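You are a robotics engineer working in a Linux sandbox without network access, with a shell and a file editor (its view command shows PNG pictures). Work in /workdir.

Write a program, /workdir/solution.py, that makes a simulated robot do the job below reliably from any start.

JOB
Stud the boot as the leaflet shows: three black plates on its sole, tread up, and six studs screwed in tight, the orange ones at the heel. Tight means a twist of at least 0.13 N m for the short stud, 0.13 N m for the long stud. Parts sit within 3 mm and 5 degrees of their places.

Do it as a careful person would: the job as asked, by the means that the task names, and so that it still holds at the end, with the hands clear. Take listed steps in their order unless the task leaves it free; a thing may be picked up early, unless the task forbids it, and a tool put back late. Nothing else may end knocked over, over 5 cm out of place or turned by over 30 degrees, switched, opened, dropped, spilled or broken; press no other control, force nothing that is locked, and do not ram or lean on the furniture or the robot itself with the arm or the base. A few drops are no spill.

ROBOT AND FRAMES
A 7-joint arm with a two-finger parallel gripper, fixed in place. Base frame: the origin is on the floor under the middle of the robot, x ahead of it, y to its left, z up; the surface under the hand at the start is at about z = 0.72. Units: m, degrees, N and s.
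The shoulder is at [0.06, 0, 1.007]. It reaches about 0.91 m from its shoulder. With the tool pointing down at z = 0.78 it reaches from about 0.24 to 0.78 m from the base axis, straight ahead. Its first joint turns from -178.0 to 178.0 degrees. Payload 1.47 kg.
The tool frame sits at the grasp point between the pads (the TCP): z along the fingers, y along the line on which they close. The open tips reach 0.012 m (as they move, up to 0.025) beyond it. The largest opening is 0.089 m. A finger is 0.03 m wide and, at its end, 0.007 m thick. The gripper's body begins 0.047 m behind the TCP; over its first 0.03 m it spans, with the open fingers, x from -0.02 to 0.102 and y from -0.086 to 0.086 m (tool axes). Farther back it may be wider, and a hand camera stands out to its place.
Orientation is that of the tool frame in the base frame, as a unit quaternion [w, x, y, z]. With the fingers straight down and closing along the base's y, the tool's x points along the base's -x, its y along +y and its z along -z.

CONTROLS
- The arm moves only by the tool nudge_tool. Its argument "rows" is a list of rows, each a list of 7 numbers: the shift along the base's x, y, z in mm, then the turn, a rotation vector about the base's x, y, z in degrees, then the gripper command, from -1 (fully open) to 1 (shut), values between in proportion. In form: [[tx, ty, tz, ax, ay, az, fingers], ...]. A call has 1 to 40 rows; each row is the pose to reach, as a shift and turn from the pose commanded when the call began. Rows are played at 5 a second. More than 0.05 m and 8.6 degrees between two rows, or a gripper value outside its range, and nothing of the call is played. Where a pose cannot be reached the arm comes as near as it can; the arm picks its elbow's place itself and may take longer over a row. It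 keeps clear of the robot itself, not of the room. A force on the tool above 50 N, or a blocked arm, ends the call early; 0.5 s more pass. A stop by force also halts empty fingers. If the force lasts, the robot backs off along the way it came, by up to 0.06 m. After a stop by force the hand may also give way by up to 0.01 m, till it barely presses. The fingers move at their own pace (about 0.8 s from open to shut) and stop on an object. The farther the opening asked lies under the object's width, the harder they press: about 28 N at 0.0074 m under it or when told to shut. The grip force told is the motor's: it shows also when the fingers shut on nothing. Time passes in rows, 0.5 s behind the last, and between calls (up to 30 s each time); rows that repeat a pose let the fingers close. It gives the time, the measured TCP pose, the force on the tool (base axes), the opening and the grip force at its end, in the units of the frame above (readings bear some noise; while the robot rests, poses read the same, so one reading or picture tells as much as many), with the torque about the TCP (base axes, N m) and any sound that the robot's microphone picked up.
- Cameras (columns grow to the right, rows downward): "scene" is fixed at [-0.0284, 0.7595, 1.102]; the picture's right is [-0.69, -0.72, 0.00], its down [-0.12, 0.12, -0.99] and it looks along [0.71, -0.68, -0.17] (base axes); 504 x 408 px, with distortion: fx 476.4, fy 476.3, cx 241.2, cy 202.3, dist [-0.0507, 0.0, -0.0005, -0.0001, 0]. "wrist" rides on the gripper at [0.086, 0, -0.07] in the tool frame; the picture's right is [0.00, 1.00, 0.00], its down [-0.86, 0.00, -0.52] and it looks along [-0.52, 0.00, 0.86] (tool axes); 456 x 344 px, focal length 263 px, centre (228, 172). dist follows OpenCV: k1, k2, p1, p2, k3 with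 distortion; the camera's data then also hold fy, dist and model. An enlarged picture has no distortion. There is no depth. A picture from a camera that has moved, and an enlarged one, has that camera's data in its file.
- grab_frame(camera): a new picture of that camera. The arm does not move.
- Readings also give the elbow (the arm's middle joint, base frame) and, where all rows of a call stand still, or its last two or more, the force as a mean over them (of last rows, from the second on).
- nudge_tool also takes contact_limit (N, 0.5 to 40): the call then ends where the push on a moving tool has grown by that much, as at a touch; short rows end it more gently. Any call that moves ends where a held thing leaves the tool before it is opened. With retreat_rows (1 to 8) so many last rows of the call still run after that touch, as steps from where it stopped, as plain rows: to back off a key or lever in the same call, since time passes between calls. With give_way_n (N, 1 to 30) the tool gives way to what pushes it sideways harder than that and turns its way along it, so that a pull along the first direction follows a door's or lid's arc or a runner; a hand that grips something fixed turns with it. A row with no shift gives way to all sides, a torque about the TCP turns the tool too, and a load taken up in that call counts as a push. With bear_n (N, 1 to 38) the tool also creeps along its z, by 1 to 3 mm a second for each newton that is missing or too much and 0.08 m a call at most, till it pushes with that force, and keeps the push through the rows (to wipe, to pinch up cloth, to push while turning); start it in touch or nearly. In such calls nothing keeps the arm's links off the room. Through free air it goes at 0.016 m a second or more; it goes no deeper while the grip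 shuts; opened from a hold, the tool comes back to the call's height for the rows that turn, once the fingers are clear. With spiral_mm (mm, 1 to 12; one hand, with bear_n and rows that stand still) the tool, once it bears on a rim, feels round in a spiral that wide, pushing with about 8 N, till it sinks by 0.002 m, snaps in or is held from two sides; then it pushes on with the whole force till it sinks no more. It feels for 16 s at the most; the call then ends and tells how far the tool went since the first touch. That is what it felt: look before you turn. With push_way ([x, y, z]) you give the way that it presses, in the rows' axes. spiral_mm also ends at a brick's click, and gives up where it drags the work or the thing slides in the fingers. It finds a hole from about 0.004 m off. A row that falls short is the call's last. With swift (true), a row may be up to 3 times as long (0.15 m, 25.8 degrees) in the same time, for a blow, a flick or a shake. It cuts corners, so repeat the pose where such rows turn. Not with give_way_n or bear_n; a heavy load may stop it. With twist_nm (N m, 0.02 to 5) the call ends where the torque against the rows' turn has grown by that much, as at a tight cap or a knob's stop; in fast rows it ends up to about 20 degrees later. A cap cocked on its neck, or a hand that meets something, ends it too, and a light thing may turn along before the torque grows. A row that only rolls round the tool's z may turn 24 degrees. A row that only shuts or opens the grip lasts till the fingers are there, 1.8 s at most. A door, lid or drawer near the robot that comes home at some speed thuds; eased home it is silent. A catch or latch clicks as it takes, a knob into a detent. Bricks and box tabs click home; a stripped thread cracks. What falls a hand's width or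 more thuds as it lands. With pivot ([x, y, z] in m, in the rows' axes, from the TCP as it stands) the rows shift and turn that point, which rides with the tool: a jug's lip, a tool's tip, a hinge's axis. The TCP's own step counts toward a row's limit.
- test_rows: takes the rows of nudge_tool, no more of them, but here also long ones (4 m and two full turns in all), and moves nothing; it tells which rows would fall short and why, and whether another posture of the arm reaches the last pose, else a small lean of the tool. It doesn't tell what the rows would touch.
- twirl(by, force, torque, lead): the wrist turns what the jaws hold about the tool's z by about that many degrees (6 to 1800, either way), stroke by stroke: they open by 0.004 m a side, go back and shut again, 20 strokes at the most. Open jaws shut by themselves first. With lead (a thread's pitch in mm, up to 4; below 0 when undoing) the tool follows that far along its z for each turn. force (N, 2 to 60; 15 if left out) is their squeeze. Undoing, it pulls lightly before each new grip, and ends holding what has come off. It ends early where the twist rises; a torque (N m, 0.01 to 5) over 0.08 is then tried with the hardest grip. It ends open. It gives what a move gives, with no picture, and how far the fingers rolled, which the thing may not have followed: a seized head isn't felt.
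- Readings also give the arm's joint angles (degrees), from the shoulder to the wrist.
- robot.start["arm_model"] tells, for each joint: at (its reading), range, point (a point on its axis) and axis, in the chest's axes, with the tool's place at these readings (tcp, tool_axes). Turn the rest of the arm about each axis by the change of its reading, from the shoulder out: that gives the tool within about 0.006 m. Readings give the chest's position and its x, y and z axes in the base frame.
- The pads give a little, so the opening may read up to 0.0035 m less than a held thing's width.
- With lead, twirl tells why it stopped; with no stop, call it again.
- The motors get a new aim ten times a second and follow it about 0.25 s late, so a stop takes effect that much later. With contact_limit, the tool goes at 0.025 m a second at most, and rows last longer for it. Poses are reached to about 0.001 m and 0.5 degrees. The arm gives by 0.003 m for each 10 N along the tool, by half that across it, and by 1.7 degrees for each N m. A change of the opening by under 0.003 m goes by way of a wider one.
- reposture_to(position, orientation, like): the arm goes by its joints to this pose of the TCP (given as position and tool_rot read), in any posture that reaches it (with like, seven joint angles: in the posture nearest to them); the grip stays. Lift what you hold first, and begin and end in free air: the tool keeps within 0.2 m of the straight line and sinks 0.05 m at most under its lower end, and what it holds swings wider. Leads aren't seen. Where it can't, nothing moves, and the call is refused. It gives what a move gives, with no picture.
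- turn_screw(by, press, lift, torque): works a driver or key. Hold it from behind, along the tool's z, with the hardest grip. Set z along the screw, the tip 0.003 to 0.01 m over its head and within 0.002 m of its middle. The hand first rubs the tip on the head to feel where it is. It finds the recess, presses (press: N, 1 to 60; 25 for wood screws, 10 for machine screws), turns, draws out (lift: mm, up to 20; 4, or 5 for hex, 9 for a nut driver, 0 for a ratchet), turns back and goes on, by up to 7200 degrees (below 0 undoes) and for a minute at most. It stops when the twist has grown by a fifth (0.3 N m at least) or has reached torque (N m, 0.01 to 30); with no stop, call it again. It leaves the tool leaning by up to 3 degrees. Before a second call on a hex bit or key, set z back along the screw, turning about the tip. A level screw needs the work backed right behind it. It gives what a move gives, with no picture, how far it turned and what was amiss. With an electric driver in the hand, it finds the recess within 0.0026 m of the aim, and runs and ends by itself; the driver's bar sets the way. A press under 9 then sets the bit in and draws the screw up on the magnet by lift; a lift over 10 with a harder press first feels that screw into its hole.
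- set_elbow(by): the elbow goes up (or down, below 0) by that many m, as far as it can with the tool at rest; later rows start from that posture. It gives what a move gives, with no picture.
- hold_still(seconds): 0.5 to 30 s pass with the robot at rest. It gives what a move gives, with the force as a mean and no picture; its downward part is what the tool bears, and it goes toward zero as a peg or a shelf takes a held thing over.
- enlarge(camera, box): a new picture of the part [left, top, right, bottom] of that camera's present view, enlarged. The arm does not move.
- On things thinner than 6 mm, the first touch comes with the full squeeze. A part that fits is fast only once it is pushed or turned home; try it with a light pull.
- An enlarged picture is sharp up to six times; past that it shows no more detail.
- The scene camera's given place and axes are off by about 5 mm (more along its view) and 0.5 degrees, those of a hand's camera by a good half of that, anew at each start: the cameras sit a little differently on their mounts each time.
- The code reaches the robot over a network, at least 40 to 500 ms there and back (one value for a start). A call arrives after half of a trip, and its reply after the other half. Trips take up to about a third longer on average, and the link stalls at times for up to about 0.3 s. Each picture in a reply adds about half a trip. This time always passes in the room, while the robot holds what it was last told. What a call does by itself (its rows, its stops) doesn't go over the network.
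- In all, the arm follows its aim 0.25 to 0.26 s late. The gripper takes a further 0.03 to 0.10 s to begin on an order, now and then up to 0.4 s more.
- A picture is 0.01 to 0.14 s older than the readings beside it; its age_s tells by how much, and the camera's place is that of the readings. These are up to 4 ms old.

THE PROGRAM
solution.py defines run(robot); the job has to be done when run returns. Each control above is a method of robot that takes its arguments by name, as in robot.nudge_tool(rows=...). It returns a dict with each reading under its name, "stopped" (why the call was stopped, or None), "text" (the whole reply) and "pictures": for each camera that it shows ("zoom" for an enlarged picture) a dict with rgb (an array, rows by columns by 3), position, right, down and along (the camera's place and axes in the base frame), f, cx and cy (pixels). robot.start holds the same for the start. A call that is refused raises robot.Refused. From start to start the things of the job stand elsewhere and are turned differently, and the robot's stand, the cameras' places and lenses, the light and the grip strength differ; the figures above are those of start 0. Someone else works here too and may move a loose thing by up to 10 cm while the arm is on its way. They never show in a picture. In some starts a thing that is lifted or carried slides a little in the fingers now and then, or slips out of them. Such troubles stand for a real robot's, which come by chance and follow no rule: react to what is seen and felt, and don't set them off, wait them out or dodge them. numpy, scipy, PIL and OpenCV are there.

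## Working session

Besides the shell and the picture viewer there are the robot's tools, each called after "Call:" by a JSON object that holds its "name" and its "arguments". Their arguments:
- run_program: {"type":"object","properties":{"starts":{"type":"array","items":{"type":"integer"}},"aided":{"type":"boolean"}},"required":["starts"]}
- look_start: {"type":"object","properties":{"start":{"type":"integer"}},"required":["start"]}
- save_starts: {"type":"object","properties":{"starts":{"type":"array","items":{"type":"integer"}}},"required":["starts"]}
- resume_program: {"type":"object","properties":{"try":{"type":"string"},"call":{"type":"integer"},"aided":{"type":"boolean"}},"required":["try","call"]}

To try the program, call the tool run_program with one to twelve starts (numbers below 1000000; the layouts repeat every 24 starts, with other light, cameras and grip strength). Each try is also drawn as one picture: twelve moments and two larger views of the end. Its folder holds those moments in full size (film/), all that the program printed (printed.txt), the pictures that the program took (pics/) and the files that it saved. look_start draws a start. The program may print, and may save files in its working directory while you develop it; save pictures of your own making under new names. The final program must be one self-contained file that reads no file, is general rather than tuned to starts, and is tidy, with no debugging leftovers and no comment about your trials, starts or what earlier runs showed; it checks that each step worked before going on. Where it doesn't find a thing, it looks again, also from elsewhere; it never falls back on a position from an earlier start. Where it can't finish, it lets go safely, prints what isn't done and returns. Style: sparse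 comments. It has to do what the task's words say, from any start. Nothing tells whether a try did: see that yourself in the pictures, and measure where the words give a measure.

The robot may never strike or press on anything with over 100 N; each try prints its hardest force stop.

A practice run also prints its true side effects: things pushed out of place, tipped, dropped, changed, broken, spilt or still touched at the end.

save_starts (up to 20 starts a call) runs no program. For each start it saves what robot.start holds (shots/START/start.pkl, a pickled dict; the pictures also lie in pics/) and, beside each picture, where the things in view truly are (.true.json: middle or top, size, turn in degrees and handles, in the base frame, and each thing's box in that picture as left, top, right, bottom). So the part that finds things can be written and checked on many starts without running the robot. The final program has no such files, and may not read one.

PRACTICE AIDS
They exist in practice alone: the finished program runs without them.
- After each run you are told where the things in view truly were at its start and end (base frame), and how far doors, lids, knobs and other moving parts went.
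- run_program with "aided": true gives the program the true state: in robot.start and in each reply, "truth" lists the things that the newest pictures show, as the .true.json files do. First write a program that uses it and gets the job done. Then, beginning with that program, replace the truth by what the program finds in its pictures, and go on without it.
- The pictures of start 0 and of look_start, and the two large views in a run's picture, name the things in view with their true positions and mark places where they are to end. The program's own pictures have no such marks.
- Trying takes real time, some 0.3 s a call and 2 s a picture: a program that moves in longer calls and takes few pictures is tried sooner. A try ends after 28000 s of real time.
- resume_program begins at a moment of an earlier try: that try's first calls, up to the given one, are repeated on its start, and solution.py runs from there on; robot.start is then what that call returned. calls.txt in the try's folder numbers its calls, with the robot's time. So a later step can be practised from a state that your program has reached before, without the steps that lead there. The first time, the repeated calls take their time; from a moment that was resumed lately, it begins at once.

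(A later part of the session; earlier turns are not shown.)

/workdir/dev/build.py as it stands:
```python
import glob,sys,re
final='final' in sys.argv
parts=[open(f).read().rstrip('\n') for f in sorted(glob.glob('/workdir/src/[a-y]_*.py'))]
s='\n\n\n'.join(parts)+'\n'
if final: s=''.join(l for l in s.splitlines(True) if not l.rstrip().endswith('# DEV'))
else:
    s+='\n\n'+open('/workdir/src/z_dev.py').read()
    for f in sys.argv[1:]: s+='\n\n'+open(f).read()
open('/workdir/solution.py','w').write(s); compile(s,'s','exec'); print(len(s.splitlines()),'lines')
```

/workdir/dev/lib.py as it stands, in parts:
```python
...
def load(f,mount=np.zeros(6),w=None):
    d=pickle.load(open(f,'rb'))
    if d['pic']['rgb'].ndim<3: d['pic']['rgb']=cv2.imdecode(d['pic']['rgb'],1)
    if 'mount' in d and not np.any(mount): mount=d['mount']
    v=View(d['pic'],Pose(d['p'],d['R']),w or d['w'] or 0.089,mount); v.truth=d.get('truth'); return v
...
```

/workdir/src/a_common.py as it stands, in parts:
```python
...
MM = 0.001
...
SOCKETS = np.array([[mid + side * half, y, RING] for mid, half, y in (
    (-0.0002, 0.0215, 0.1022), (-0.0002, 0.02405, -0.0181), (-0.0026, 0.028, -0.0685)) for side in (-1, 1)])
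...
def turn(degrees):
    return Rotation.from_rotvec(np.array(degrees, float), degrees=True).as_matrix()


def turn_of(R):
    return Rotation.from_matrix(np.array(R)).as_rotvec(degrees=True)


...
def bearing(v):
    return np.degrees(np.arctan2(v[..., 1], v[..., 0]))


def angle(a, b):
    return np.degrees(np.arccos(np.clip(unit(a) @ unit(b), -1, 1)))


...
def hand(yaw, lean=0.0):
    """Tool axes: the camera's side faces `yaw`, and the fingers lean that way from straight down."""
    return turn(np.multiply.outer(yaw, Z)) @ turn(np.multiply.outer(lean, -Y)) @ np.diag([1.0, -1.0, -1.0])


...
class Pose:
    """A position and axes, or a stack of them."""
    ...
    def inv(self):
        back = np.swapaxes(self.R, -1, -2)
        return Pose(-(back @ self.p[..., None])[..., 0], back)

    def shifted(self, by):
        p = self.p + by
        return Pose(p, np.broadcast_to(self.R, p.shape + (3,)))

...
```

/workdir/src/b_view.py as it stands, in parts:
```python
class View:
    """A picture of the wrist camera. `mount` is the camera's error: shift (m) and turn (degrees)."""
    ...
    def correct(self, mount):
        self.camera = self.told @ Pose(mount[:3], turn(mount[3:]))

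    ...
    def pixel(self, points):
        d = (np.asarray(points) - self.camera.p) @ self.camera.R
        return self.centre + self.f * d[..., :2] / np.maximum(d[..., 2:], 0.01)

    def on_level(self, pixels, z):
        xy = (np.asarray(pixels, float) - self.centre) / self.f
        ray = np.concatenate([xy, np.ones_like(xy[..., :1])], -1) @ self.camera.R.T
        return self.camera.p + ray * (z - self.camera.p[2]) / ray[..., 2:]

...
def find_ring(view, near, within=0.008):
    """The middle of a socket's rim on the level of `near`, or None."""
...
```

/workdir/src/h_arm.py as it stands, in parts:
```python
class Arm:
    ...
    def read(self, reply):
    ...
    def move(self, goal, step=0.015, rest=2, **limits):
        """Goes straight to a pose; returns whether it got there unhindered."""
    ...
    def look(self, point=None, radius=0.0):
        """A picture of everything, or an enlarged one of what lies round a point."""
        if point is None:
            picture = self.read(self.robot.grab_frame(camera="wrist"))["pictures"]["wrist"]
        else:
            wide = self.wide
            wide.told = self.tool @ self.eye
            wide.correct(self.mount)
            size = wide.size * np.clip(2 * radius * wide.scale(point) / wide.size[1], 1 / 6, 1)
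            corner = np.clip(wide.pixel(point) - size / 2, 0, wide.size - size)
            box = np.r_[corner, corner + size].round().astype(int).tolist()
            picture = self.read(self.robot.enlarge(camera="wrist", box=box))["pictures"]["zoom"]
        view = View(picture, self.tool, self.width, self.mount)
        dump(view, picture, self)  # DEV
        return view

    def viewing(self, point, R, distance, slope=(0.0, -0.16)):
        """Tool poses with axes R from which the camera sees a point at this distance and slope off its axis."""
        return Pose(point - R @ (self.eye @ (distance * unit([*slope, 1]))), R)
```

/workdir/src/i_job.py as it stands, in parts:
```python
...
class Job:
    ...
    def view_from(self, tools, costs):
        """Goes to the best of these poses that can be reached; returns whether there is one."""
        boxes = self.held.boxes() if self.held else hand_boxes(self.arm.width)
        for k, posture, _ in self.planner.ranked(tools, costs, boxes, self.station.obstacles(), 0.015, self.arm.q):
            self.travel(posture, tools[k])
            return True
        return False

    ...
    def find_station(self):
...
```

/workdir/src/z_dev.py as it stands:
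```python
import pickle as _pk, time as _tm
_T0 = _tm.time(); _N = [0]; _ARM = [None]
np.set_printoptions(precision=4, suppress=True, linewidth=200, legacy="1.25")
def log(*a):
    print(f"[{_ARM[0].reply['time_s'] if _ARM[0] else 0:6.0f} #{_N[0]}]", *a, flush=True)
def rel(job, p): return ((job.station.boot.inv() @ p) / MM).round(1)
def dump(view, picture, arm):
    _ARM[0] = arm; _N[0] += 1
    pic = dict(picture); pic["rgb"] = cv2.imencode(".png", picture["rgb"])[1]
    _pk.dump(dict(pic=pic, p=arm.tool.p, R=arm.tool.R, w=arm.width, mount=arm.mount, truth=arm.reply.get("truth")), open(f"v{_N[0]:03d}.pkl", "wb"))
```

```bash
cd /workdir && cat dev/base.py | head -80; python3 - <<'E'
exec(open('dev/lib.py').read())
import glob
for f in sorted(glob.glob('runs/009_start8/*.pkl'))[:14]:
    try:
        v=load(f)
    except Exception as e: continue
    e=v.tool.inv()@v.told
    print(f,e.p,turn_of(e.R).round(2),v.f,v.centre)
d=pickle.load(open('runs/009_start8/c0.pkl','rb')); print({k:v for k,v in d['pic'].items() if k!='rgb'})
E
```

```text
import numpy as np, cv2, pickle, time
from scipy.spatial.transform import Rotation as Rot
np.set_printoptions(precision=4, suppress=True, linewidth=200)
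DOWN = np.array([[-1., 0, 0], [0, 1, 0], [0, 0, -1]])
def rv(v): return Rot.from_rotvec(np.radians(v)).as_matrix()
def rz(a): return rv([0, 0, a])
def qmat(q): return Rot.from_quat([q[1], q[2], q[3], q[0]]).as_matrix()
def matq(R):
    q = Rot.from_matrix(R).as_quat(); return [q[3], q[0], q[1], q[2]]
def gcmd(w): return float(np.clip(1 - 2 * w / 0.089, -1, 1))
class Arm:
    def __init__(s, robot):
        s.r = robot; s.g = -1.0; s.take(robot.start); s.n = 0; s.log = []
    def take(s, r):
        s.last = r; s.p = np.array(r['position'], float); s.R = qmat(r['tool_rot']); return r
    def rows(s, p, R, g=None, step=0.04, astep=7.5):
        d = np.array(p) - s.p; w = Rot.from_matrix(R @ s.R.T).as_rotvec(degrees=True)
        n = int(max(1, np.ceil(np.linalg.norm(d) / step), np.ceil(np.linalg.norm(w) / astep)))
        g = s.g if g is None else g
        return [[*(d * 1000 * k / n), *(w * k / n), g] for k in range(1, n + 1)]
    def nudge(s, rows, **k):
        rows = [[float(x) for x in r] for r in rows]
        s.g = rows[-1][6]
        return s.take(s.r.nudge_tool(rows=rows, **k))
    def go(s, p, R=None, g=None, step=0.04, astep=7.5, **k):
        R = s.R if R is None else R
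        rows = s.rows(p, R, g, step, astep)
        r = s.nudge(rows, **k)
        e = (s.p - p) * 1000; a = Rot.from_matrix(s.R @ R.T).as_rotvec(degrees=True)
        if r['stopped'] or np.linalg.norm(e) > 1.5: print('go', np.round(p, 4), 'err', e.round(1), a.round(1), r['stopped'])
        return r
    def grip(s, g, n=1): return s.nudge([[0, 0, 0, 0, 0, 0, g]] * n)
    def save(s, name, pic):
        cv2.imwrite(f'{name}.png', pic['rgb'][..., ::-1])
        pickle.dump(dict(pic=pic, p=s.p, R=s.R, truth=s.last.get('truth'), w=s.last.get('gripper_width')), open(f'{name}.pkl', 'wb'))
        return pic
    def snap(s, name, cam='wrist'):
        r = s.r.grab_frame(camera=cam); s.rep = r
        return s.save(name, r['pictures'][cam])
    def zoom(s, name, pic, P, k=4, cam='wrist'):
        u, v = proj(pic, P); H, W = pic['rgb'].shape[:2]
        w, h = W / k, H / k
        l = int(np.clip(u - w / 2, 0, W - w)); t = int(np.clip(v - h / 2, 0, H - h))
        r = s.r.enlarge(camera=cam, box=[l, t, int(l + w), int(t + h)]); s.rep = r
        return s.save(name, r['pictures']['zoom'])
def proj(pic, P):
    d = np.asarray(P) - pic['position']
    z = d @ pic['along']
    return np.stack([pic['cx'] + pic['f'] * (d @ pic['right']) / z, pic['cy'] + pic['f'] * (d @ pic['down']) / z], -1)
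CAMP = np.array([0.086, 0, -0.07]); CAMA = np.array([-0.516, 0, 0.8566])
def view_pose(P, R, dist, up=0.0):
    a = Rot.from_rotvec([0, np.radians(up), 0]).apply(CAMA)
    return np.array(P) - R @ (CAMP + a * dist)
OUT = np.diag([1., -1, -1])
def pose(yaw, tilt=0, tdir=0):
    """yaw: direction of the tool's x; tilt: fingers point toward azimuth tdir"""
    return rv(tilt * np.array([np.sin(np.radians(tdir)), -np.cos(np.radians(tdir)), 0])) @ rz(yaw) @ OUT
class Kin:
    def __init__(s, start):
        m = start['arm_model']; s.at = np.array(m['at']); s.ax = np.array(m['axis']); s.ax /= np.linalg.norm(s.ax, axis=1)[:, None]
        s.pt = np.array(m['point']) + start['chest position']; s.tcp = np.array(m['tcp']) + start['chest position']
        s.R0 = np.array(m['tool_axes']).T; s.lim = np.array(m['range'])
    def fk(s, q):
        Q = Rot.from_rotvec(s.ax * np.radians(np.asarray(q) - s.at)[:, None]).as_matrix()
        R = np.eye(3); t = np.zeros(3); P = []; A = []
        for i in range(7):
            P.append(R @ s.pt[i] + t); A.append(R @ s.ax[i])
            t = t + R @ (s.pt[i] - Q[i] @ s.pt[i]); R = R @ Q[i]
        return R @ s.tcp + t, R @ s.R0, np.array(P), np.array(A)
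    def ik(s, p, R, q0=None):
        if q0 is None:
            az = np.degrees(np.arctan2(p[1], p[0] - 0.06)); q0 = [az, 10, 0, 80, 0, 80, 0]
            R1 = s.fk(q0)[1]; q0[6] = np.clip(np.degrees(np.arctan2(R[:, 0] @ R1[:, 1], R[:, 0] @ R1[:, 0])), -170, 170)
        q = np.array(q0, float)
        for it in range(80):
            p1, R1, P, A = s.fk(q)
            e = np.r_[p - p1, 0.3 * Rot.from_matrix(R @ R1.T).as_rotvec()]
            if np.abs(e).max() < 3e-4: return q, True
            J = np.vstack([np.cross(A, p1 - P).T, 0.3 * A.T]); J[:, 2] = 0
            dq = np.degrees(J.T @ np.linalg.solve(J @ J.T + 1e-4 * np.eye(6), e))
runs/009_start8/c0.pkl [ 0.0862  0.0005 -0.07  ] [-24.53 -24.47  87.51] 660.0 [230.   72.5]
runs/009_start8/c1.pkl [ 0.0857  0.0005 -0.0696] [-24.5  -24.46  87.64] 395.2 [229.  115.3]
runs/009_start8/c2.pkl [ 0.0861 -0.0006 -0.0698] [-24.38 -24.49  87.58] 343.2 [230.1 122. ]
runs/009_start8/c4.pkl [ 0.0865  0.0006 -0.0696] [-24.49 -24.28  87.52] 343.2 [228.8 122. ]
runs/009_start8/c5.pkl [ 0.0858  0.0002 -0.0703] [-24.53 -24.37  87.56] 421.5 [226.7 109.9]
runs/009_start8/over.pkl [ 0.0857  0.0004 -0.0703] [-24.51 -24.35  87.49] 263.4 [227.5 171.5]
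runs/009_start8/p.pkl [ 0.0857  0.0005 -0.0702] [-24.55 -24.41  87.58] 263.4 [227.5 171.5]
runs/009_start8/p0.pkl [ 0.0857  0.0005 -0.0702] [-24.55 -24.42  87.58] 1053.7 [ 171.5 -220.5]
runs/009_start8/p1.pkl [ 0.0857  0.0005 -0.0702] [-24.55 -24.42  87.58] 1053.7 [187.5  15.5]
runs/009_start8/p2.pkl [ 0.0857  0.0005 -0.0702] [-24.55 -24.42  87.58] 1053.7 [163.5 255.5]
runs/009_start8/s0.pkl [ 0.0858  0.0004 -0.0702] [-24.53 -24.34  87.51] 263.4 [227.5 171.5]
runs/009_start8/s1.pkl [ 0.086   0.0006 -0.0697] [-24.53 -24.42  87.62] 263.4 [227.5 171.5]
runs/009_start8/t0.pkl [ 0.0858  0.0004 -0.0702] [-24.53 -24.34  87.51] 526.9 [455.5 343.5]
runs/009_start8/t1.pkl [ 0.0858  0.0004 -0.0702] [-24.53 -24.34  87.51] 526.9 [ -0.5 343.5]
{'position': array([0.6791, 0.1369, 1.1948]), 'right': array([ 0.0037, -1.    ,  0.0056]), 'down': array([-0.9948, -0.0031,  0.1021]), 'along': array([-0.1021, -0.0059, -0.9947]), 'f': 660.0, 'cx': 230.5, 'cy': 73.0, 'age_s': 0.084}
```

```bash
cd /workdir && python3 - <<'E'
exec(open('dev/lib.py').read())
for s in range(8):
    st=pickle.load(open(f'shots/{s}/start.pkl','rb'))
    tool=Pose(np.array(st["position"]), Rotation.from_quat(np.roll(st["tool_rot"], -1)).as_matrix())
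    v=View(st['pictures']['wrist'],tool,0.089,np.zeros(6))
    e=tool.inv()@v.told
    print(s,(e.p*1000).round(2),turn_of(e.R).round(2),v.f,v.size, st['pictures']['wrist']['position'].tolist())
print(st.keys())
E
```

```text
0 [ 86.8  -0.1 -69.8] [-24.37 -24.33  87.6 ] 263.4 [456 344] [0.3012, -0.0506, 1.1881]
1 [ 86.6   0.5 -69.6] [-24.48 -24.32  87.55] 263.4 [456 344] [0.2889, 0.1115, 1.1984]
2 [ 86.2   0.4 -69.7] [-24.31 -24.37  87.52] 263.4 [456 344] [0.2456, 0.3671, 1.2206]
3 [ 86.1  -0.6 -69.8] [-24.41 -24.43  87.61] 263.4 [456 344] [0.2428, 0.3301, 1.2302]
4 [ 85.6  -0.2 -69.8] [-24.47 -24.39  87.49] 263.4 [456 344] [0.2158, 0.1085, 1.2298]
5 [ 85.7   -0.03 -69.9 ] [-24.38 -24.47  87.58] 263.4 [456 344] [0.2956, 0.02, 1.1738]
6 [ 86.7  -0.3 -69.7] [-24.38 -24.3   87.6 ] 263.4 [456 344] [0.2654, 0.2513, 1.1737]
7 [ 86.6  -1.1 -69.9] [-24.43 -24.4   87.55] 263.4 [456 344] [0.3266, -0.2334, 1.2236]
dict_keys(['stopped', 'text', 'time_s', 'position', 'tool_rot', 'ft_force', 'moment', 'gripper_width', 'grip_force', 'joint angles', 'elbow', 'chest position', 'chest axes', 'pictures', 'arm_model'])
```

```bash
cd /workdir && python3 - <<'E'
import re
s=open('src/h_arm.py').read()
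s=s.replace('''self.read(self.robot.grab_frame(camera="wrist"))["pictures"]["wrist"]''','''self.robot.grab_frame(camera="wrist")["pictures"]["wrist"]''')
s=s.replace('''self.read(self.robot.enlarge(camera="wrist", box=box))["pictures"]["zoom"]''','''self.robot.enlarge(camera="wrist", box=box)["pictures"]["zoom"]''')
open('src/h_arm.py','w').write(s)
E
cat > dev/x1.py <<'E'
def run(robot):
    job = Job(robot); job.find_station(); arm = job.arm
    S = job.station.boot @ SOCKETS
    mid = S[2:].mean(0)
    job.view_from(arm.viewing(mid, hand(np.zeros(1), 31), 0.15), np.zeros(1))
    rng = np.random.default_rng(0); base = arm.aim; rec = []
    for k in range(24):
        if k < 10: goal = base.shifted(rng.uniform(-4, 4, 3) * MM)
        elif k < 20: goal = arm.aim.shifted(np.array([0.3, 0.3, 0.3]) * MM)
        else: goal = arm.aim
        arm.move(goal, rest=2)
        a = arm.tool
        v = arm.look(mid, 0.042)
        arm.move(goal, rest=0)
        rec.append((goal.p, goal.R, a.p, a.R, arm.tool.p, arm.tool.R, _N[0]))
    _pk.dump((rec, S), open("rec.pkl", "wb"))
E
python3 dev/build.py dev/x1.py
```

```text
1489 lines
```

Call:
{"name": "run_program", "arguments": {"starts": [0,8,18], "aided": true}}

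```text
start 0: the program ran to its end; ended at 113 s after 104 calls; force stops 0; side effects: none; picture: runs/011_start0/film.png
truly, at the start (base frame, m): toe plate middle [0.58, 0.21, 0.746], turned -2.0 degrees; heel plate middle [0.66, 0.216, 0.746], turned 3.0 degrees; ball plate middle [0.74, 0.208, 0.746], turned 0.0 degrees; short stud middle [0.512, -0.214, 0.742], turned 7.0 degrees; short stud middle [0.667, -0.24, 0.748], turned -73.0 degrees; short stud middle [0.672, -0.339, 0.739], turned 170.0 degrees; short stud middle [0.718, -0.338, 0.739], turned 10.0 degrees; long stud middle [0.522, -0.342, 0.745], turned -147.0 degrees; long stud middle [0.717, -0.195, 0.74], turned 178.0 degrees; boot on its last middle [0.655, -0.03, 0.818], turned -90.0 degrees
truly, at the end (base frame, m): toe plate middle [0.58, 0.21, 0.746], turned -2.0 degrees; heel plate middle [0.66, 0.216, 0.746], turned 3.0 degrees; ball plate middle [0.74, 0.208, 0.746], turned 0.0 degrees; short stud middle [0.512, -0.214, 0.742], turned 7.0 degrees; short stud middle [0.667, -0.24, 0.748], turned -73.0 degrees; short stud middle [0.672, -0.339, 0.739], turned 170.0 degrees; short stud middle [0.718, -0.338, 0.739], turned 10.0 degrees; long stud middle [0.522, -0.342, 0.745], turned -147.0 degrees; boot on its last middle [0.655, -0.03, 0.818], turned -90.0 degrees; boot stud work board middle [0.655, -0.03, 0.731], turned -90.0 degrees
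[    38 #10] mount [ 0.37  2.66  2.93  0.17  0.2  -0.19] boot [ 0.6542 -0.03    0.7199] 0.01 8

start 8: the program ran to its end; ended at 93 s after 104 calls; force stops 0; side effects: none; picture: runs/011_start8/film.png
truly, at the start (base frame, m): toe plate middle [0.53, 0.36, 0.746], turned -2.0 degrees; heel plate middle [0.61, 0.365, 0.746], turned 3.0 degrees; ball plate middle [0.69, 0.358, 0.746], turned 0.0 degrees; short stud middle [0.512, -0.071, 0.742], turned -45.0 degrees; short stud middle [0.608, -0.049, 0.742], turned -37.0 degrees; short stud middle [0.602, -0.229, 0.729], turned 44.0 degrees; short stud middle [0.655, -0.253, 0.729], turned 65.0 degrees; long stud middle [0.518, -0.206, 0.745], turned -1.0 degrees; long stud middle [0.735, -0.115, 0.745], turned -82.0 degrees; boot on its last middle [0.605, 0.12, 0.818], turned -90.0 degrees
truly, at the end (base frame, m): toe plate middle [0.53, 0.36, 0.746], turned -2.0 degrees; heel plate middle [0.61, 0.365, 0.746], turned 3.0 degrees; ball plate middle [0.69, 0.358, 0.746], turned 0.0 degrees; short stud middle [0.512, -0.071, 0.742], turned -45.0 degrees; short stud middle [0.608, -0.049, 0.742], turned -37.0 degrees; short stud middle [0.602, -0.229, 0.729], turned 44.0 degrees; short stud middle [0.655, -0.253, 0.729], turned 65.0 degrees; long stud middle [0.518, -0.206, 0.745], turned -1.0 degrees; long stud middle [0.735, -0.115, 0.745], turned -82.0 degrees; boot on its last middle [0.605, 0.12, 0.818], turned -90.0 degrees; boot stud work board middle [0.605, 0.12, 0.731], turned -90.0 degrees
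[    33 #10] mount [ 2.1  -1.43  1.95 -0.02  0.01  0.1 ] boot [0.6043 0.1196 0.7196] 0.02 8

start 18: the program ran to its end; ended at 93 s after 104 calls; force stops 0; side effects: none; picture: runs/011_start18/film.png
truly, at the start (base frame, m): toe plate middle [0.53, 0.46, 0.746], turned -2.0 degrees; heel plate middle [0.61, 0.465, 0.746], turned 3.0 degrees; ball plate middle [0.69, 0.458, 0.746], turned 0.0 degrees; short stud middle [0.506, 0.002, 0.742], turned 72.0 degrees; short stud middle [0.616, 0.047, 0.739], turned 99.0 degrees; short stud middle [0.604, -0.146, 0.731], turned -78.0 degrees; short stud middle [0.731, -0.104, 0.742], turned -74.0 degrees; long stud middle [0.551, -0.161, 0.734], turned 168.0 degrees; long stud middle [0.682, 0.039, 0.745], turned 156.0 degrees; boot on its last middle [0.605, 0.22, 0.818], turned -90.0 degrees; boot stud work board middle [0.605, 0.22, 0.731], turned -90.0 degrees
truly, at the end (base frame, m): toe plate middle [0.53, 0.46, 0.746], turned -2.0 degrees; heel plate middle [0.61, 0.465, 0.746], turned 3.0 degrees; ball plate middle [0.69, 0.458, 0.746], turned 0.0 degrees; short stud middle [0.506, 0.002, 0.742], turned 72.0 degrees; short stud middle [0.616, 0.047, 0.739], turned 99.0 degrees; short stud middle [0.604, -0.146, 0.731], turned -78.0 degrees; short stud middle [0.731, -0.104, 0.742], turned -74.0 degrees; long stud middle [0.551, -0.161, 0.734], turned 168.0 degrees; long stud middle [0.682, 0.039, 0.745], turned 156.0 degrees; boot on its last middle [0.605, 0.22, 0.818], turned -90.0 degrees; boot stud work board middle [0.605, 0.22, 0.731], turned -90.0 degrees
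[    33 #10] mount [-1.26 -1.59  1.23  0.23  0.13 -0.2 ] boot [0.6062 0.2197 0.7197] -0.07 8
```

```bash
cd /workdir && cat > dev/t7.py <<'E'
exec(open('dev/lib.py').read())
for s in (0,8,18):
    rec,S=pickle.load(open(f'runs/011_start{s}/rec.pkl','rb'))
    print('start',s, ' columns: cmd-base | read1-cmd | read2-cmd | cam-cmd | seen rings offset (=-(true-told))| rot read, rot cam')
    eye=Pose(np.array([0.086,0,-0.07]),turn([-24.45,-24.4,87.55]))
    for g,gR,a,aR,b,bR,n in rec:
        v=load(f'runs/011_start{s}/v{n:03d}.pkl')
        t=v.told@eye.inv()
        r=[find_ring(v,p,0.004) for p in S[2:]]
        off=np.mean([x-p for x,p in zip(r,S[2:]) if x is not None],0)
        camc=v.told.p-Pose(g,gR)@eye.p
        print(((g-rec[0][0])*1e3).round(1),((a-g)*1e3).round(1),((b-g)*1e3).round(1),(camc*1e3).round(1),(off*1e3).round(2)[:2],turn_of(aR@gR.T).round(2),turn_of(t.R@gR.T).round(2))
E
python3 dev/t7.py
```

```text
start 0  columns: cmd-base | read1-cmd | read2-cmd | cam-cmd | seen rings offset (=-(true-told))| rot read, rot cam
[0. 0. 0.] [-0.7  0.6  0.2] [ 0.1 -0.2  0.2] [-0.3 -0.   0.2] [0.39 0.03] [0.   0.15 0.  ] [0.09 0.13 0.11]
[-5.   4.3  7. ] [-0.6  0.2 -0.6] [-0.6  0.2 -0.6] [-0.7 -0.2 -0.6] [0.03 0.05] [-0.03  0.15  0.11] [0.09 0.16 0.07]
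[-0.2  3.7  4. ] [ 0.5  0.2 -1. ] [ 0.5  0.2 -1. ] [ 0.3 -0.2 -1.1] [0.14 0.11] [-0.03  0.15  0.11] [0.08 0.14 0.06]
[ 2.4  4.4 -0.3] [-0.3  0.7 -0.9] [-0.3  0.7 -0.9] [-0.9  0.4 -0.8] [0.02 0.13] [-0.03  0.15  0.11] [0.1  0.14 0.08]
[ 1.8 -1.9  5.5] [-0.5  0.5 -0.6] [-0.5  0.6 -0.7] [-0.9  0.2 -0.9] [-0.05 -0.06] [0.   0.15 0.  ] [0.08 0.16 0.07]
[-3.7  4.7  4. ] [-0.   0.4 -0.3] [ 0.1  0.3 -0.4] [-0.3  0.1 -0.5] [0.04 0.19] [-0.03  0.15  0.11] [0.09 0.14 0.07]
[-2.7  1.2 -0.1] [-0.3  0.3 -0.3] [-0.3  0.3 -0.2] [-0.4 -0.1 -0.3] [0.34 0.04] [0.   0.15 0.  ] [0.11 0.16 0.06]
[-4.1  3.2  4.8] [-0.8 -0.1 -0.1] [-0.7 -0.1 -0.2] [-0.8 -0.6 -0.2] [ 0.2  -0.04] [-0.03  0.15  0.11] [0.08 0.14 0.1 ]
[-0.2  0.9  7.6] [-0.4 -0.1  0.3] [-0.5 -0.   0.4] [-0.5 -0.5  0.2] [0.17 0.01] [-0.03  0.15  0.11] [0.08 0.14 0.07]
[2.8 3.3 4.9] [-0.2  0.4  0.3] [-0.2  0.4  0.3] [-0.2  0.1  0.1] [0.19 0.09] [-0.03  0.15  0.11] [0.09 0.17 0.08]
[3.1 3.6 5.2] [-0.5 -0.   0. ] [-0.5  0.1  0. ] [-0.4 -0.2 -0.1] [0.3  0.13] [-0.03  0.15  0.11] [0.09 0.16 0.07]
[3.4 3.9 5.5] [ 0.   0.3 -0.3] [ 0.   0.3 -0.3] [-0.2  0.2 -0.4] [0.16 0.1 ] [-0.03  0.15  0.11] [0.09 0.14 0.07]
[3.7 4.2 5.8] [-0.3 -0.  -0.6] [-0.4 -0.  -0.6] [-0.5 -0.1 -0.7] [0.15 0.1 ] [-0.03  0.15  0.11] [0.09 0.14 0.07]
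[4.  4.5 6.1] [-0.5 -0.1  0.1] [-0.5 -0.1  0. ] [-0.9 -0.5  0.2] [0.03 0.06] [-0.03  0.15  0.11] [0.11 0.16 0.08]
[4.3 4.8 6.4] [-0.2  0.4  0. ] [-0.3  0.4 -0.1] [-0.4 -0.  -0.1] [0.23 0.14] [-0.03  0.15  0.11] [0.09 0.14 0.07]
[4.6 5.1 6.7] [-0.6  0.1 -0.4] [-0.6  0.1 -0.4] [-0.7 -0.3 -0.4] [0.19 0.14] [-0.03  0.15  0.11] [0.09 0.14 0.07]
[4.9 5.4 7. ] [ 0.5 -0.2  0.2] [ 0.5 -0.2  0.2] [-0.  -0.5  0.4] [-0.07  0.14] [-0.03  0.15  0.11] [0.1  0.17 0.06]
[5.2 5.7 7.3] [-0.6  0.2  0.1] [-0.6  0.1  0.1] [-1.  -0.3  0. ] [-0.02 -0.08] [-0.03  0.15  0.11] [0.08 0.14 0.07]
[5.5 6.  7.6] [-0.3  0.6  0.7] [-0.4  0.5  0.7] [-0.5  0.2  0.6] [0.06 0.07] [-0.03  0.15  0.11] [0.1  0.16 0.07]
[5.8 6.3 7.9] [-0.7  0.2  0.4] [-0.7  0.2  0.4] [-0.8 -0.1  0.3] [0.03 0.07] [-0.03  0.15  0.11] [0.09 0.16 0.07]
[5.8 6.3 7.9] [-0.7  0.2  0.4] [-0.7  0.2  0.4] [-0.8 -0.1  0.3] [0.05 0.05] [-0.03  0.15  0.11] [0.1  0.15 0.07]
[5.8 6.3 7.9] [-0.7  0.2  0.4] [-0.7  0.2  0.4] [-0.8 -0.1  0.3] [0.03 0.08] [-0.03  0.15  0.11] [0.1  0.16 0.07]
[5.8 6.3 7.9] [-0.7  0.2  0.4] [-0.7  0.2  0.4] [-0.8 -0.1  0.3] [0.03 0.05] [-0.03  0.15  0.11] [0.1  0.16 0.07]
[5.8 6.3 7.9] [-0.7  0.2  0.4] [-0.7  0.2  0.4] [-0.8 -0.1  0.3] [0.03 0.07] [-0.03  0.15  0.11] [0.09 0.16 0.07]
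start 8  columns: cmd-base | read1-cmd | read2-cmd | cam-cmd | seen rings offset (=-(true-told))| rot read, rot cam
[0. 0. 0.] [ 0.2 -0.3 -0. ] [ 0.2 -0.2  0.1] [ 0.2 -0.6 -0.1] [ 0.02 -0.07] [0.   0.26 0.  ] [-0.04  0.33  0.02]
[-5.   4.3  7. ] [-0.  -0.8 -0.6] [-0.  -0.9 -0.7] [ 0.1 -1.2 -0.7] [-0.09 -0.09] [0.   0.26 0.  ] [-0.04  0.33  0.02]
[-0.2  3.7  4. ] [ 0.4 -0.9 -0.7] [ 0.3 -0.9 -0.6] [ 0.3 -1.  -0.9] [-0.    0.21] [0.   0.26 0.  ] [-0.04  0.35  0.01]
[ 2.4  4.4 -0.3] [ 0.6 -0.5 -0.7] [ 0.6 -0.5 -0.6] [ 0.9 -0.9 -1.2] [0.22 0.06] [0.   0.26 0.  ] [-0.03  0.35  0.02]
[ 1.8 -1.9  5.5] [ 0.5  0.5 -0.6] [ 0.5  0.5 -0.7] [ 0.7  0.1 -0.7] [ 0.19 -0.11] [0.   0.26 0.  ] [-0.05  0.34  0.02]
[-3.7  4.7  4. ] [ 0.4 -0.5 -0.4] [ 0.4 -0.5 -0.4] [ 0.3 -0.9 -0.6] [-0.2  -0.07] [0.   0.26 0.  ] [-0.05  0.36  0.03]
[-2.7  1.2 -0.1] [ 0.4  0.2 -0. ] [ 0.3  0.2 -0. ] [ 0.7 -0.1 -0. ] [ 0.15 -0.04] [0.   0.26 0.  ] [-0.04  0.35  0.01]
[-4.1  3.2  4.8] [ 0.6  0.5 -0.1] [ 0.5  0.4 -0.2] [1.  0.1 0. ] [ 0.26 -0.05] [0.   0.26 0.  ] [-0.06  0.35  0.03]
[-0.2  0.9  7.6] [ 0.5  0.1 -0.6] [ 0.4  0.1 -0.6] [ 0.6 -0.1 -0.8] [ 0.06 -0.08] [0.   0.26 0.  ] [-0.05  0.36  0.03]
[2.8 3.3 4.9] [-0.8 -0.4 -0.5] [-0.8 -0.4 -0.5] [-0.4 -0.9 -1. ] [ 0.26 -0.1 ] [0.   0.26 0.  ] [-0.04  0.36  0.02]
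[3.1 3.6 5.2] [-0.4 -0.  -0.9] [-0.4 -0.  -0.9] [-0.1 -0.3 -1.4] [0.14 0.06] [0.   0.26 0.  ] [-0.05  0.36  0.  ]
[3.4 3.9 5.5] [-0.7 -0.6 -0.4] [-0.8 -0.6 -0.5] [-0.3 -0.8 -0.5] [ 0.34 -0.15] [0.   0.26 0.  ] [-0.06  0.33  0.02]
[3.7 4.2 5.8] [-0.3 -0.  -0.7] [-0.3 -0.  -0.7] [ 0.  -0.3 -0.8] [ 0.21 -0.06] [0.   0.26 0.  ] [-0.06  0.36  0.02]
[4.  4.5 6.1] [0.1 0.3 0. ] [0.1 0.3 0. ] [ 0.   0.3 -0.2] [-0.17  0.18] [0.   0.26 0.  ] [-0.04  0.36  0.01]
[4.3 4.8 6.4] [-0.2 -0.  -0.3] [-0.2 -0.  -0.3] [-0.3 -0.  -0.4] [-0.16  0.21] [0.   0.26 0.  ] [-0.04  0.35  0.01]
[4.6 5.1 6.7] [-0.5 -0.3 -0.6] [-0.5 -0.3 -0.6] [-0.6 -0.3 -0.7] [-0.15  0.21] [0.   0.26 0.  ] [-0.04  0.35  0.01]
[4.9 5.4 7. ] [-0.1  0.2  0. ] [-0.1  0.2  0. ] [ 0.  -0.1 -0.1] [ 0.09 -0.05] [0.   0.26 0.  ] [-0.06  0.34  0.02]
[5.2 5.7 7.3] [-0.4 -0.1 -0.3] [-0.4 -0.1 -0.3] [-0.3 -0.4 -0.4] [ 0.06 -0.05] [0.   0.26 0.  ] [-0.06  0.33  0.02]
[5.5 6.  7.6] [-0.   0.3 -0.6] [-0.   0.3 -0.6] [ 0.1 -0.  -0.7] [0.03 0.03] [0.   0.26 0.  ] [-0.03  0.35  0.02]
[5.8 6.3 7.9] [-0.2 -0.1  0.4] [-0.3 -0.1  0.3] [ 0.1 -0.4  0.1] [ 0.29 -0.14] [0.   0.26 0.  ] [-0.05  0.35  0.01]
[5.8 6.3 7.9] [-0.3 -0.1  0.3] [-0.3 -0.1  0.3] [ 0.  -0.3  0. ] [ 0.21 -0.04] [0.   0.26 0.  ] [-0.05  0.36  0.01]
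[5.8 6.3 7.9] [-0.3 -0.1  0.3] [-0.3 -0.1  0.3] [ 0.  -0.3  0. ] [ 0.19 -0.04] [0.   0.26 0.  ] [-0.05  0.36  0.01]
[5.8 6.3 7.9] [-0.3 -0.1  0.3] [-0.3 -0.1  0.3] [ 0.  -0.3  0. ] [ 0.2  -0.04] [0.   0.26 0.  ] [-0.05  0.36  0.01]
[5.8 6.3 7.9] [-0.3 -0.1  0.3] [-0.3 -0.1  0.3] [ 0.  -0.3  0. ] [ 0.21 -0.04] [0.   0.26 0.  ] [-0.05  0.36  0.01]
start 18  columns: cmd-base | read1-cmd | read2-cmd | cam-cmd | seen rings offset (=-(true-told))| rot read, rot cam
[0. 0. 0.] [ 0.4 -0.2 -0.1] [ 0.4 -0.1 -0. ] [ 1.6 -0.7 -0.1] [0.19 0.01] [0.22 0.15 0.06] [ 0.2  -0.04 -0.15]
[-5.   4.3  7. ] [ 0.4  0.1 -0. ] [ 0.4 -0.  -0. ] [ 1.3 -0.9  0.2] [ 0.2  -0.16] [0.22 0.15 0.06] [ 0.21 -0.05 -0.16]
[-0.2  3.7  4. ] [-0.3 -0.2 -0.2] [-0.4 -0.2 -0.2] [ 0.9 -1.1 -0. ] [ 0.06 -0.02] [ 0.14  0.04 -0.08] [ 0.22 -0.04 -0.13]
[ 2.4  4.4 -0.3] [-0.1  0.5 -0. ] [-0.2  0.5 -0. ] [ 0.9 -0.6 -0.1] [ 0.08 -0.15] [0.22 0.15 0.06] [ 0.21 -0.04 -0.14]
[ 1.8 -1.9  5.5] [-0.2  0.5 -0.5] [-0.1  0.5 -0.5] [ 1.  -0.4 -0.5] [ 0.1  -0.08] [ 0.14  0.15 -0.08] [ 0.21 -0.04 -0.15]
[-3.7  4.7  4. ] [-0.3  0.3 -0.1] [-0.2  0.2 -0.1] [ 0.7 -0.2 -0. ] [0.02 0.2 ] [ 0.14  0.04 -0.08] [ 0.21 -0.04 -0.16]
[-2.7  1.2 -0.1] [-0.8 -0.   0.3] [-0.7  0.1  0.3] [ 0.3 -0.8  0.4] [ 0.04 -0.04] [0.11 0.15 0.03] [ 0.2  -0.04 -0.13]
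[-4.1  3.2  4.8] [-0.5  0.3  0. ] [-0.5  0.2 -0.1] [ 0.6 -0.3  0. ] [0.1  0.23] [0.11 0.04 0.03] [ 0.22 -0.05 -0.16]
[-0.2  0.9  7.6] [-0.2  0.3  0.1] [-0.2  0.2  0.2] [ 0.9 -0.3  0.2] [0.14 0.12] [0.11 0.15 0.03] [ 0.21 -0.03 -0.14]
[2.8 3.3 4.9] [-0.3 -0.2  0.1] [-0.4 -0.3  0.2] [ 0.7 -0.8 -0.1] [-0.08  0.25] [0.11 0.15 0.03] [ 0.2  -0.04 -0.14]
[3.1 3.6 5.2] [-0.7 -0.5 -0.1] [-0.7 -0.5 -0.2] [ 0.4 -1.1 -0.3] [-0.01  0.22] [0.22 0.04 0.06] [ 0.2  -0.04 -0.14]
[3.4 3.9 5.5] [-0.3  0.2  0.8] [-0.3  0.1  0.9] [ 0.9 -0.9  0.6] [0.31 0.01] [0.22 0.15 0.06] [ 0.21 -0.06 -0.15]
[3.7 4.2 5.8] [-0.6 -0.2  0.6] [-0.6 -0.2  0.6] [ 0.6 -1.2  0.4] [ 0.32 -0.02] [0.11 0.04 0.03] [ 0.21 -0.07 -0.15]
[4.  4.5 6.1] [-0.2  0.1 -0. ] [-0.2 -0.   0.1] [ 0.9 -0.6 -0. ] [0.19 0.06] [0.11 0.04 0.03] [ 0.21 -0.04 -0.16]
[4.3 4.8 6.4] [ 0.1 -0.7 -0.2] [ 0.  -0.7 -0.1] [ 1.6 -1.6 -0.3] [ 0.36 -0.01] [ 0.14  0.15 -0.08] [ 0.2  -0.04 -0.16]
[4.6 5.1 6.7] [ 0.4 -0.2 -0.7] [ 0.4 -0.3 -0.6] [ 1.7 -1.  -0.5] [0.22 0.02] [0.11 0.15 0.03] [ 0.2  -0.04 -0.13]
[4.9 5.4 7. ] [ 0.2 -0.7 -0.1] [ 0.1 -0.7 -0.2] [ 1.4 -1.2  0.1] [0.17 0.21] [0.11 0.04 0.03] [ 0.21 -0.05 -0.15]
[5.2 5.7 7.3] [ 0.5  0.1 -0.1] [ 0.5 -0.  -0. ] [ 1.7 -0.8 -0.1] [0.15 0.04] [0.11 0.15 0.03] [ 0.21 -0.02 -0.16]
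[5.5 6.  7.6] [ 0.2 -0.3 -0.4] [ 0.2 -0.3 -0.4] [ 1.4 -1.1 -0.4] [0.16 0.04] [0.22 0.15 0.06] [ 0.21 -0.02 -0.16]
[5.8 6.3 7.9] [0.3 0.1 0.3] [ 0.3 -0.   0.3] [ 1.6 -0.5  0.2] [0.14 0.05] [0.22 0.15 0.06] [ 0.19 -0.04 -0.15]
[5.8 6.3 7.9] [ 0.3 -0.   0.3] [ 0.3 -0.   0.3] [ 1.6 -0.5  0.3] [0.13 0.08] [0.22 0.15 0.06] [ 0.19 -0.06 -0.15]
[5.8 6.3 7.9] [ 0.3 -0.   0.3] [ 0.3 -0.   0.3] [ 1.6 -0.5  0.3] [0.12 0.09] [0.22 0.15 0.06] [ 0.19 -0.06 -0.15]
[5.8 6.3 7.9] [ 0.3 -0.   0.3] [ 0.3 -0.   0.3] [ 1.6 -0.5  0.3] [0.12 0.09] [0.22 0.15 0.06] [ 0.19 -0.06 -0.15]
[5.8 6.3 7.9] [ 0.3 -0.   0.3] [ 0.3 -0.   0.3] [ 1.6 -0.5  0.3] [0.11 0.08] [0.22 0.15 0.06] [ 0.19 -0.06 -0.15]
```

View /workdir/runs/011_start0/film.png

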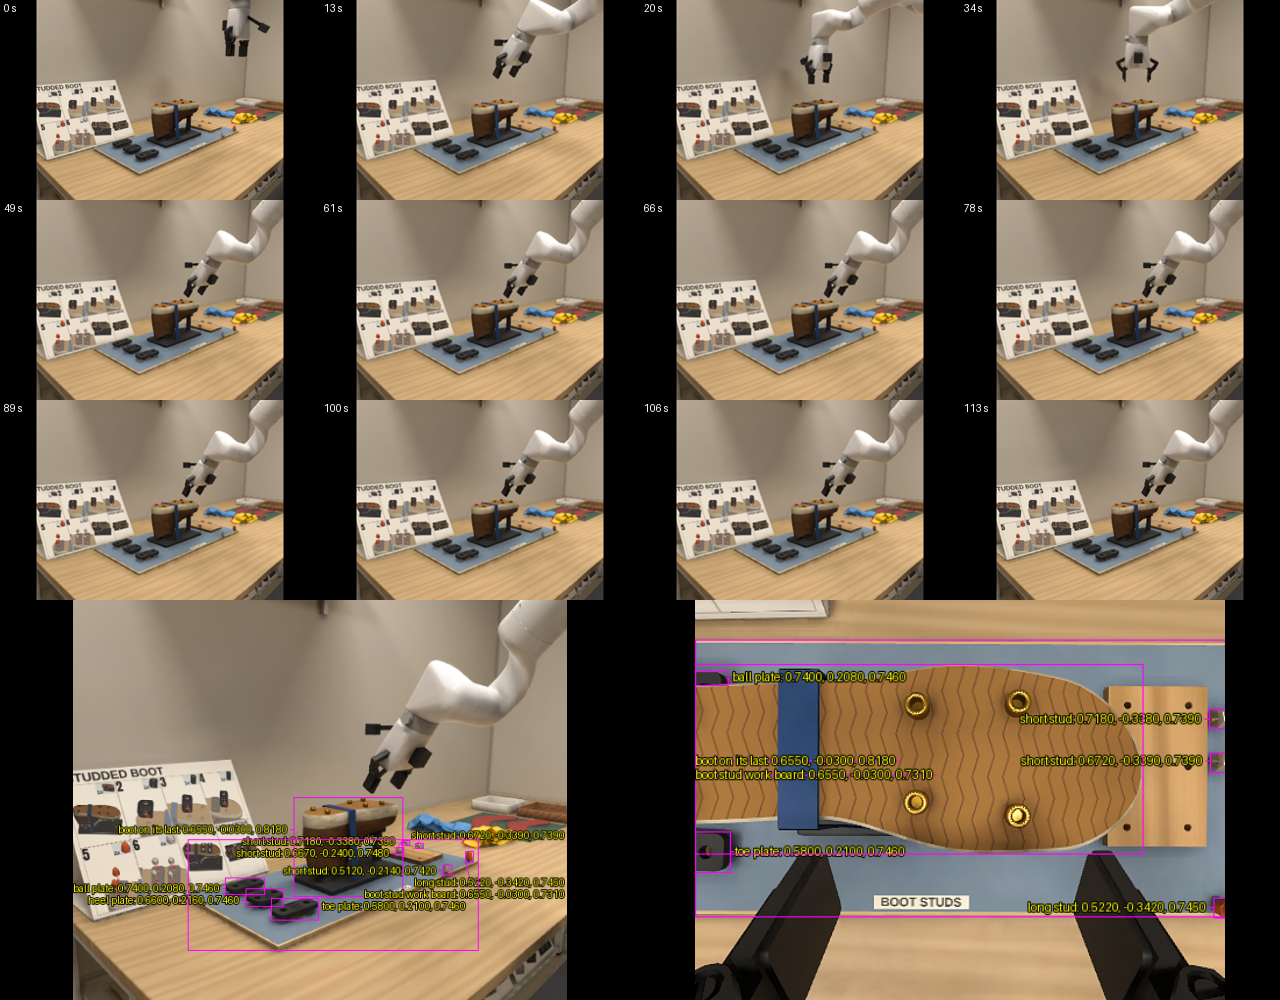

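```bash
cd /workdir && cat > dev/t8.py <<'E'
exec(open('dev/lib.py').read())
es=[]
for f in glob.glob('shots/*/start.pkl'):
    st=pickle.load(open(f,'rb'))
    tool=Pose(np.array(st["position"]), Rotation.from_quat(np.roll(st["tool_rot"], -1)).as_matrix())
    v=View(st['pictures']['wrist'],tool,0.089,np.zeros(6)); e=tool.inv()@v.told
    es.append(np.r_[e.p*1e3,e.R[:,2],turn_of(e.R)])
es=np.array(es); print(len(es),es.mean(0),es.std(0))
a=np.degrees(np.arctan2(-es[:,3].mean(),es[:,5].mean())); print(a)
eye=Pose(np.array([0.086,0,-0.07]),turn(-a*Y)@turn(90*Z))
print(turn_of(eye.R))
for s in (0,8,18):
    print('start',s)
    for n in range(1,14):
        v=load(f'runs/011_start{s}/v{n:03d}.pkl'); c=v.tool@eye
        print(n,v.tool.p,round(bearing(v.tool.R[:,0])),round(angle(v.tool.R[:,2],-Z)),((v.told.p-c.p)*1e3).round(1),turn_of(v.told.R@c.R.T).round(2),turn_of(c.R.T@v.told.R).round(2))
E
python3 dev/t8.py
```

```text
24 [ 86.1218  -0.111  -69.8311  -0.5172   0.0001   0.8559 -24.4091 -24.4019  87.5707] [0.532  0.5533 0.1366 0.0007 0.0011 0.0004 0.0615 0.0598 0.0542]
31.144166144005503
[-24.4058 -24.4058  87.5766]
start 0
1 [0.4005 0.08   1.2   ] 0 40 [-0.4 -0.5 -0.2] [ 0.06  0.12 -0.02] [-0.12 -0.06  0.03]
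2 [ 0.5722 -0.0264  1.0762] -1 31 [-0.3 -0.3 -0.1] [ 0.04  0.01 -0.01] [-0.01 -0.04  0.01]
3 [ 0.5961 -0.0233  0.9938] 0 25 [-0.2 -0.4 -0.4] [0.1  0.16 0.02] [-0.16 -0.1  -0.03]
4 [0.545  0.0486 1.0387] 0 31 [-0.3 -0.4  0. ] [-0.01  0.09 -0.05] [-0.09  0.01  0.05]
5 [ 0.5452 -0.0951  1.0394] 0 31 [-0.2 -0.4 -0.2] [0.05 0.01 0.05] [-0.01 -0.05 -0.05]
6 [ 0.6359 -0.0233  1.001 ] 0 0 [-0.2 -0.4 -0.3] [0.04 0.06 0.02] [-0.06 -0.02 -0.04]
7 [ 0.6576 -0.0513  1.0254] 95 0 [-0.6  0.2 -0.2] [-0.04  0.05  0.09] [-0.03 -0.   -0.1 ]
8 [ 0.6141 -0.0646  1.0139] 45 15 [-0.7 -0.1 -0.3] [-0.    0.08 -0.05] [-0.06 -0.07  0.03]
9 [0.614  0.0183 1.0136] -45 15 [-0.4 -0.8 -0.2] [0.09 0.14 0.01] [-0.16  0.04  0.  ]
10 [0.6584 0.0047 1.025 ] -95 0 [-0.8 -0.5 -0.3] [0.05 0.06 0.02] [-0.05  0.07  0.02]
11 [ 0.5912 -0.0746  0.9439] 0 31 [ 0.2 -0.6  0.1] [0.06 0.01 0.12] [-0.01 -0.06 -0.12]
12 [ 0.5864 -0.0706  0.9501] 0 31 [-0.4 -0.5  0.1] [ 0.08  0.03 -0.03] [-0.03 -0.08  0.03]
13 [ 0.5922 -0.0713  0.9467] 0 31 [-0.5 -0.5  0. ] [ 0.08  0.02 -0.04] [-0.02 -0.08  0.04]
start 8
1 [0.3999 0.08   1.2002] 0 40 [-0.2 -0.3  0.2] [-0.02  0.08  0.07] [-0.08  0.01 -0.08]
2 [0.5199 0.1133 1.0758] 6 31 [-0.2 -0.4  0.1] [-0.03  0.11 -0.03] [-0.11  0.02  0.03]
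3 [0.5423 0.1267 0.9938] 0 25 [-0.2 -0.3  0. ] [-0.04  0.    0.04] [-0.    0.05 -0.04]
4 [0.4914 0.1977 1.0389] 0 31 [-0.5 -0.3 -0.1] [-0.05  0.09  0.04] [-0.09  0.05 -0.04]
5 [0.4916 0.0542 1.0389] 0 31 [-0.4 -0.2 -0.1] [-0.03  0.04 -0.05] [-0.04  0.03  0.05]
6 [0.5817 0.1261 1.0006] 0 0 [-0.2 -0.2  0.1] [-0.07  0.04  0.01] [-0.04  0.07  0.03]
7 [0.6046 0.0984 1.025 ] 95 0 [-0.5 -0.2  0.2] [-0.04  0.06  0.07] [-0.04 -0.02 -0.1 ]
8 [0.5598 0.0847 1.0141] 45 15 [-0.4  0.1  0. ] [-0.1   0.11  0.1 ] [-0.15  0.02 -0.1 ]
9 [0.5597 0.1679 1.0135] -45 15 [-0.2 -0.7 -0.1] [-0.13  0.12 -0.01] [0.01 0.17 0.06]
10 [0.6032 0.1548 1.0257] -95 0 [-0.4 -0.7 -0.3] [-0.03  0.04  0.13] [ 0.03  0.1  -0.1 ]
11 [0.5421 0.0739 0.9432] 0 31 [-0.5 -0.3  0.1] [-0.08  0.1   0.03] [-0.1   0.08 -0.03]
12 [0.5369 0.0777 0.9496] 0 31 [-0.3 -0.4  0.1] [-0.07  0.1   0.03] [-0.1   0.07 -0.03]
13 [0.542  0.077  0.9465] 0 31 [-0.5 -0.1 -0. ] [-0.08  0.11  0.02] [-0.11  0.08 -0.02]
start 18
1 [0.4002 0.0799 1.2   ] 0 40 [ 0.7 -0.2  0. ] [-0.06 -0.06 -0.16] [0.06 0.09 0.15]
2 [0.5236 0.2056 1.0771] 10 31 [ 1.2 -0.4 -0.2] [ 0.06 -0.07 -0.06] [ 0.08 -0.04  0.06]
3 [0.5456 0.2222 0.9941] 0 25 [ 1.2 -0.3 -0.1] [-0.09  0.01 -0.08] [-0.01  0.08  0.09]
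4 [0.4948 0.294  1.0399] 0 31 [ 1.2 -0.3  0.3] [-0.06 -0.01 -0.1 ] [0.01 0.06 0.1 ]
5 [0.4942 0.1504 1.0395] 0 31 [ 0.9 -0.5  0.1] [-0.03 -0.1  -0.07] [0.1  0.03 0.07]
6 [0.5854 0.2219 1.0012] 0 0 [ 1.3 -0.4 -0.1] [-0.06 -0.09 -0.11] [ 0.09 -0.01  0.12]
7 [0.6057 0.1968 1.0252] 95 0 [ 0.9 -0.6 -0.1] [ 0.04 -0.06 -0.13] [ 0.03 -0.01  0.14]
8 [0.5628 0.182  1.0139] 45 15 [ 1.2 -0.3  0.3] [-0.09 -0.11 -0.15] [0.02 0.09 0.18]
9 [0.5621 0.2621 1.0148] -45 15 [ 1.4 -0.5 -0.4] [-0.01 -0.09  0.  ] [ 0.07 -0.05 -0.02]
10 [0.6044 0.2488 1.0254] -95 0 [ 0.7 -0.5  0. ] [-0.05 -0.09 -0.05] [ 0.04 -0.11 -0.01]
11 [0.5457 0.1737 0.9443] 0 31 [ 1.  -0.1  0.1] [-0.06 -0.17 -0.2 ] [0.17 0.06 0.2 ]
12 [0.5407 0.1783 0.9514] 0 31 [ 0.7 -0.6  0.3] [-0.05 -0.17 -0.2 ] [0.17 0.05 0.2 ]
13 [0.5448 0.1774 0.9483] 0 31 [ 1.1 -0.6  0.1] [ 0.04 -0.05 -0.04] [ 0.05 -0.04  0.04]
```

```bash
cd /workdir && cat > dev/t7.py <<'E'
exec(open('dev/lib.py').read())
eye=Pose(np.array([0.086,0,-0.07]),turn(-31.14*Y)@turn(90*Z))
for s in (0,8,18):
    rec,S=pickle.load(open(f'runs/011_start{s}/rec.pkl','rb'))
    out={k:[] for k in ('told','read','readp','mix')}
    for g,gR,a,aR,b,bR,n in rec[1:21]:
        v=load(f'runs/011_start{s}/v{n:03d}.pkl'); m=pickle.load(open(f'runs/011_start{s}/v{n:03d}.pkl','rb'))['mount']
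        told=v.told; rd=v.tool@eye
        r=[find_ring(v,p,0.004) for p in S[2:]]; px=np.array([v.pixel(x) for x in r if x is not None]); ok=[x is not None for x in r]
        for k,c in (('told',told),('read',rd),('readp',Pose(rd.p,told.R)),('mix',Pose((rd.p+told.p)/2,told.R))):
            v.told=c; v.correct(m)
            out[k].append((v.on_level(px,S[0,2])-S[2:][ok]).mean(0)[:2]*1e3)
    print(s,{k:np.std(o,0).round(2) for k,o in out.items()})
E
python3 dev/t7.py
```

```text
0 {'told': array([0.11, 0.07]), 'read': array([0.1 , 0.11]), 'readp': array([0.11, 0.11]), 'mix': array([0.07, 0.08])}
8 {'told': array([0.16, 0.12]), 'read': array([0.06, 0.09]), 'readp': array([0.06, 0.1 ]), 'mix': array([0.08, 0.08])}
18 {'told': array([0.11, 0.12]), 'read': array([0.11, 0.14]), 'readp': array([0.13, 0.14]), 'mix': array([0.1 , 0.09])}
```

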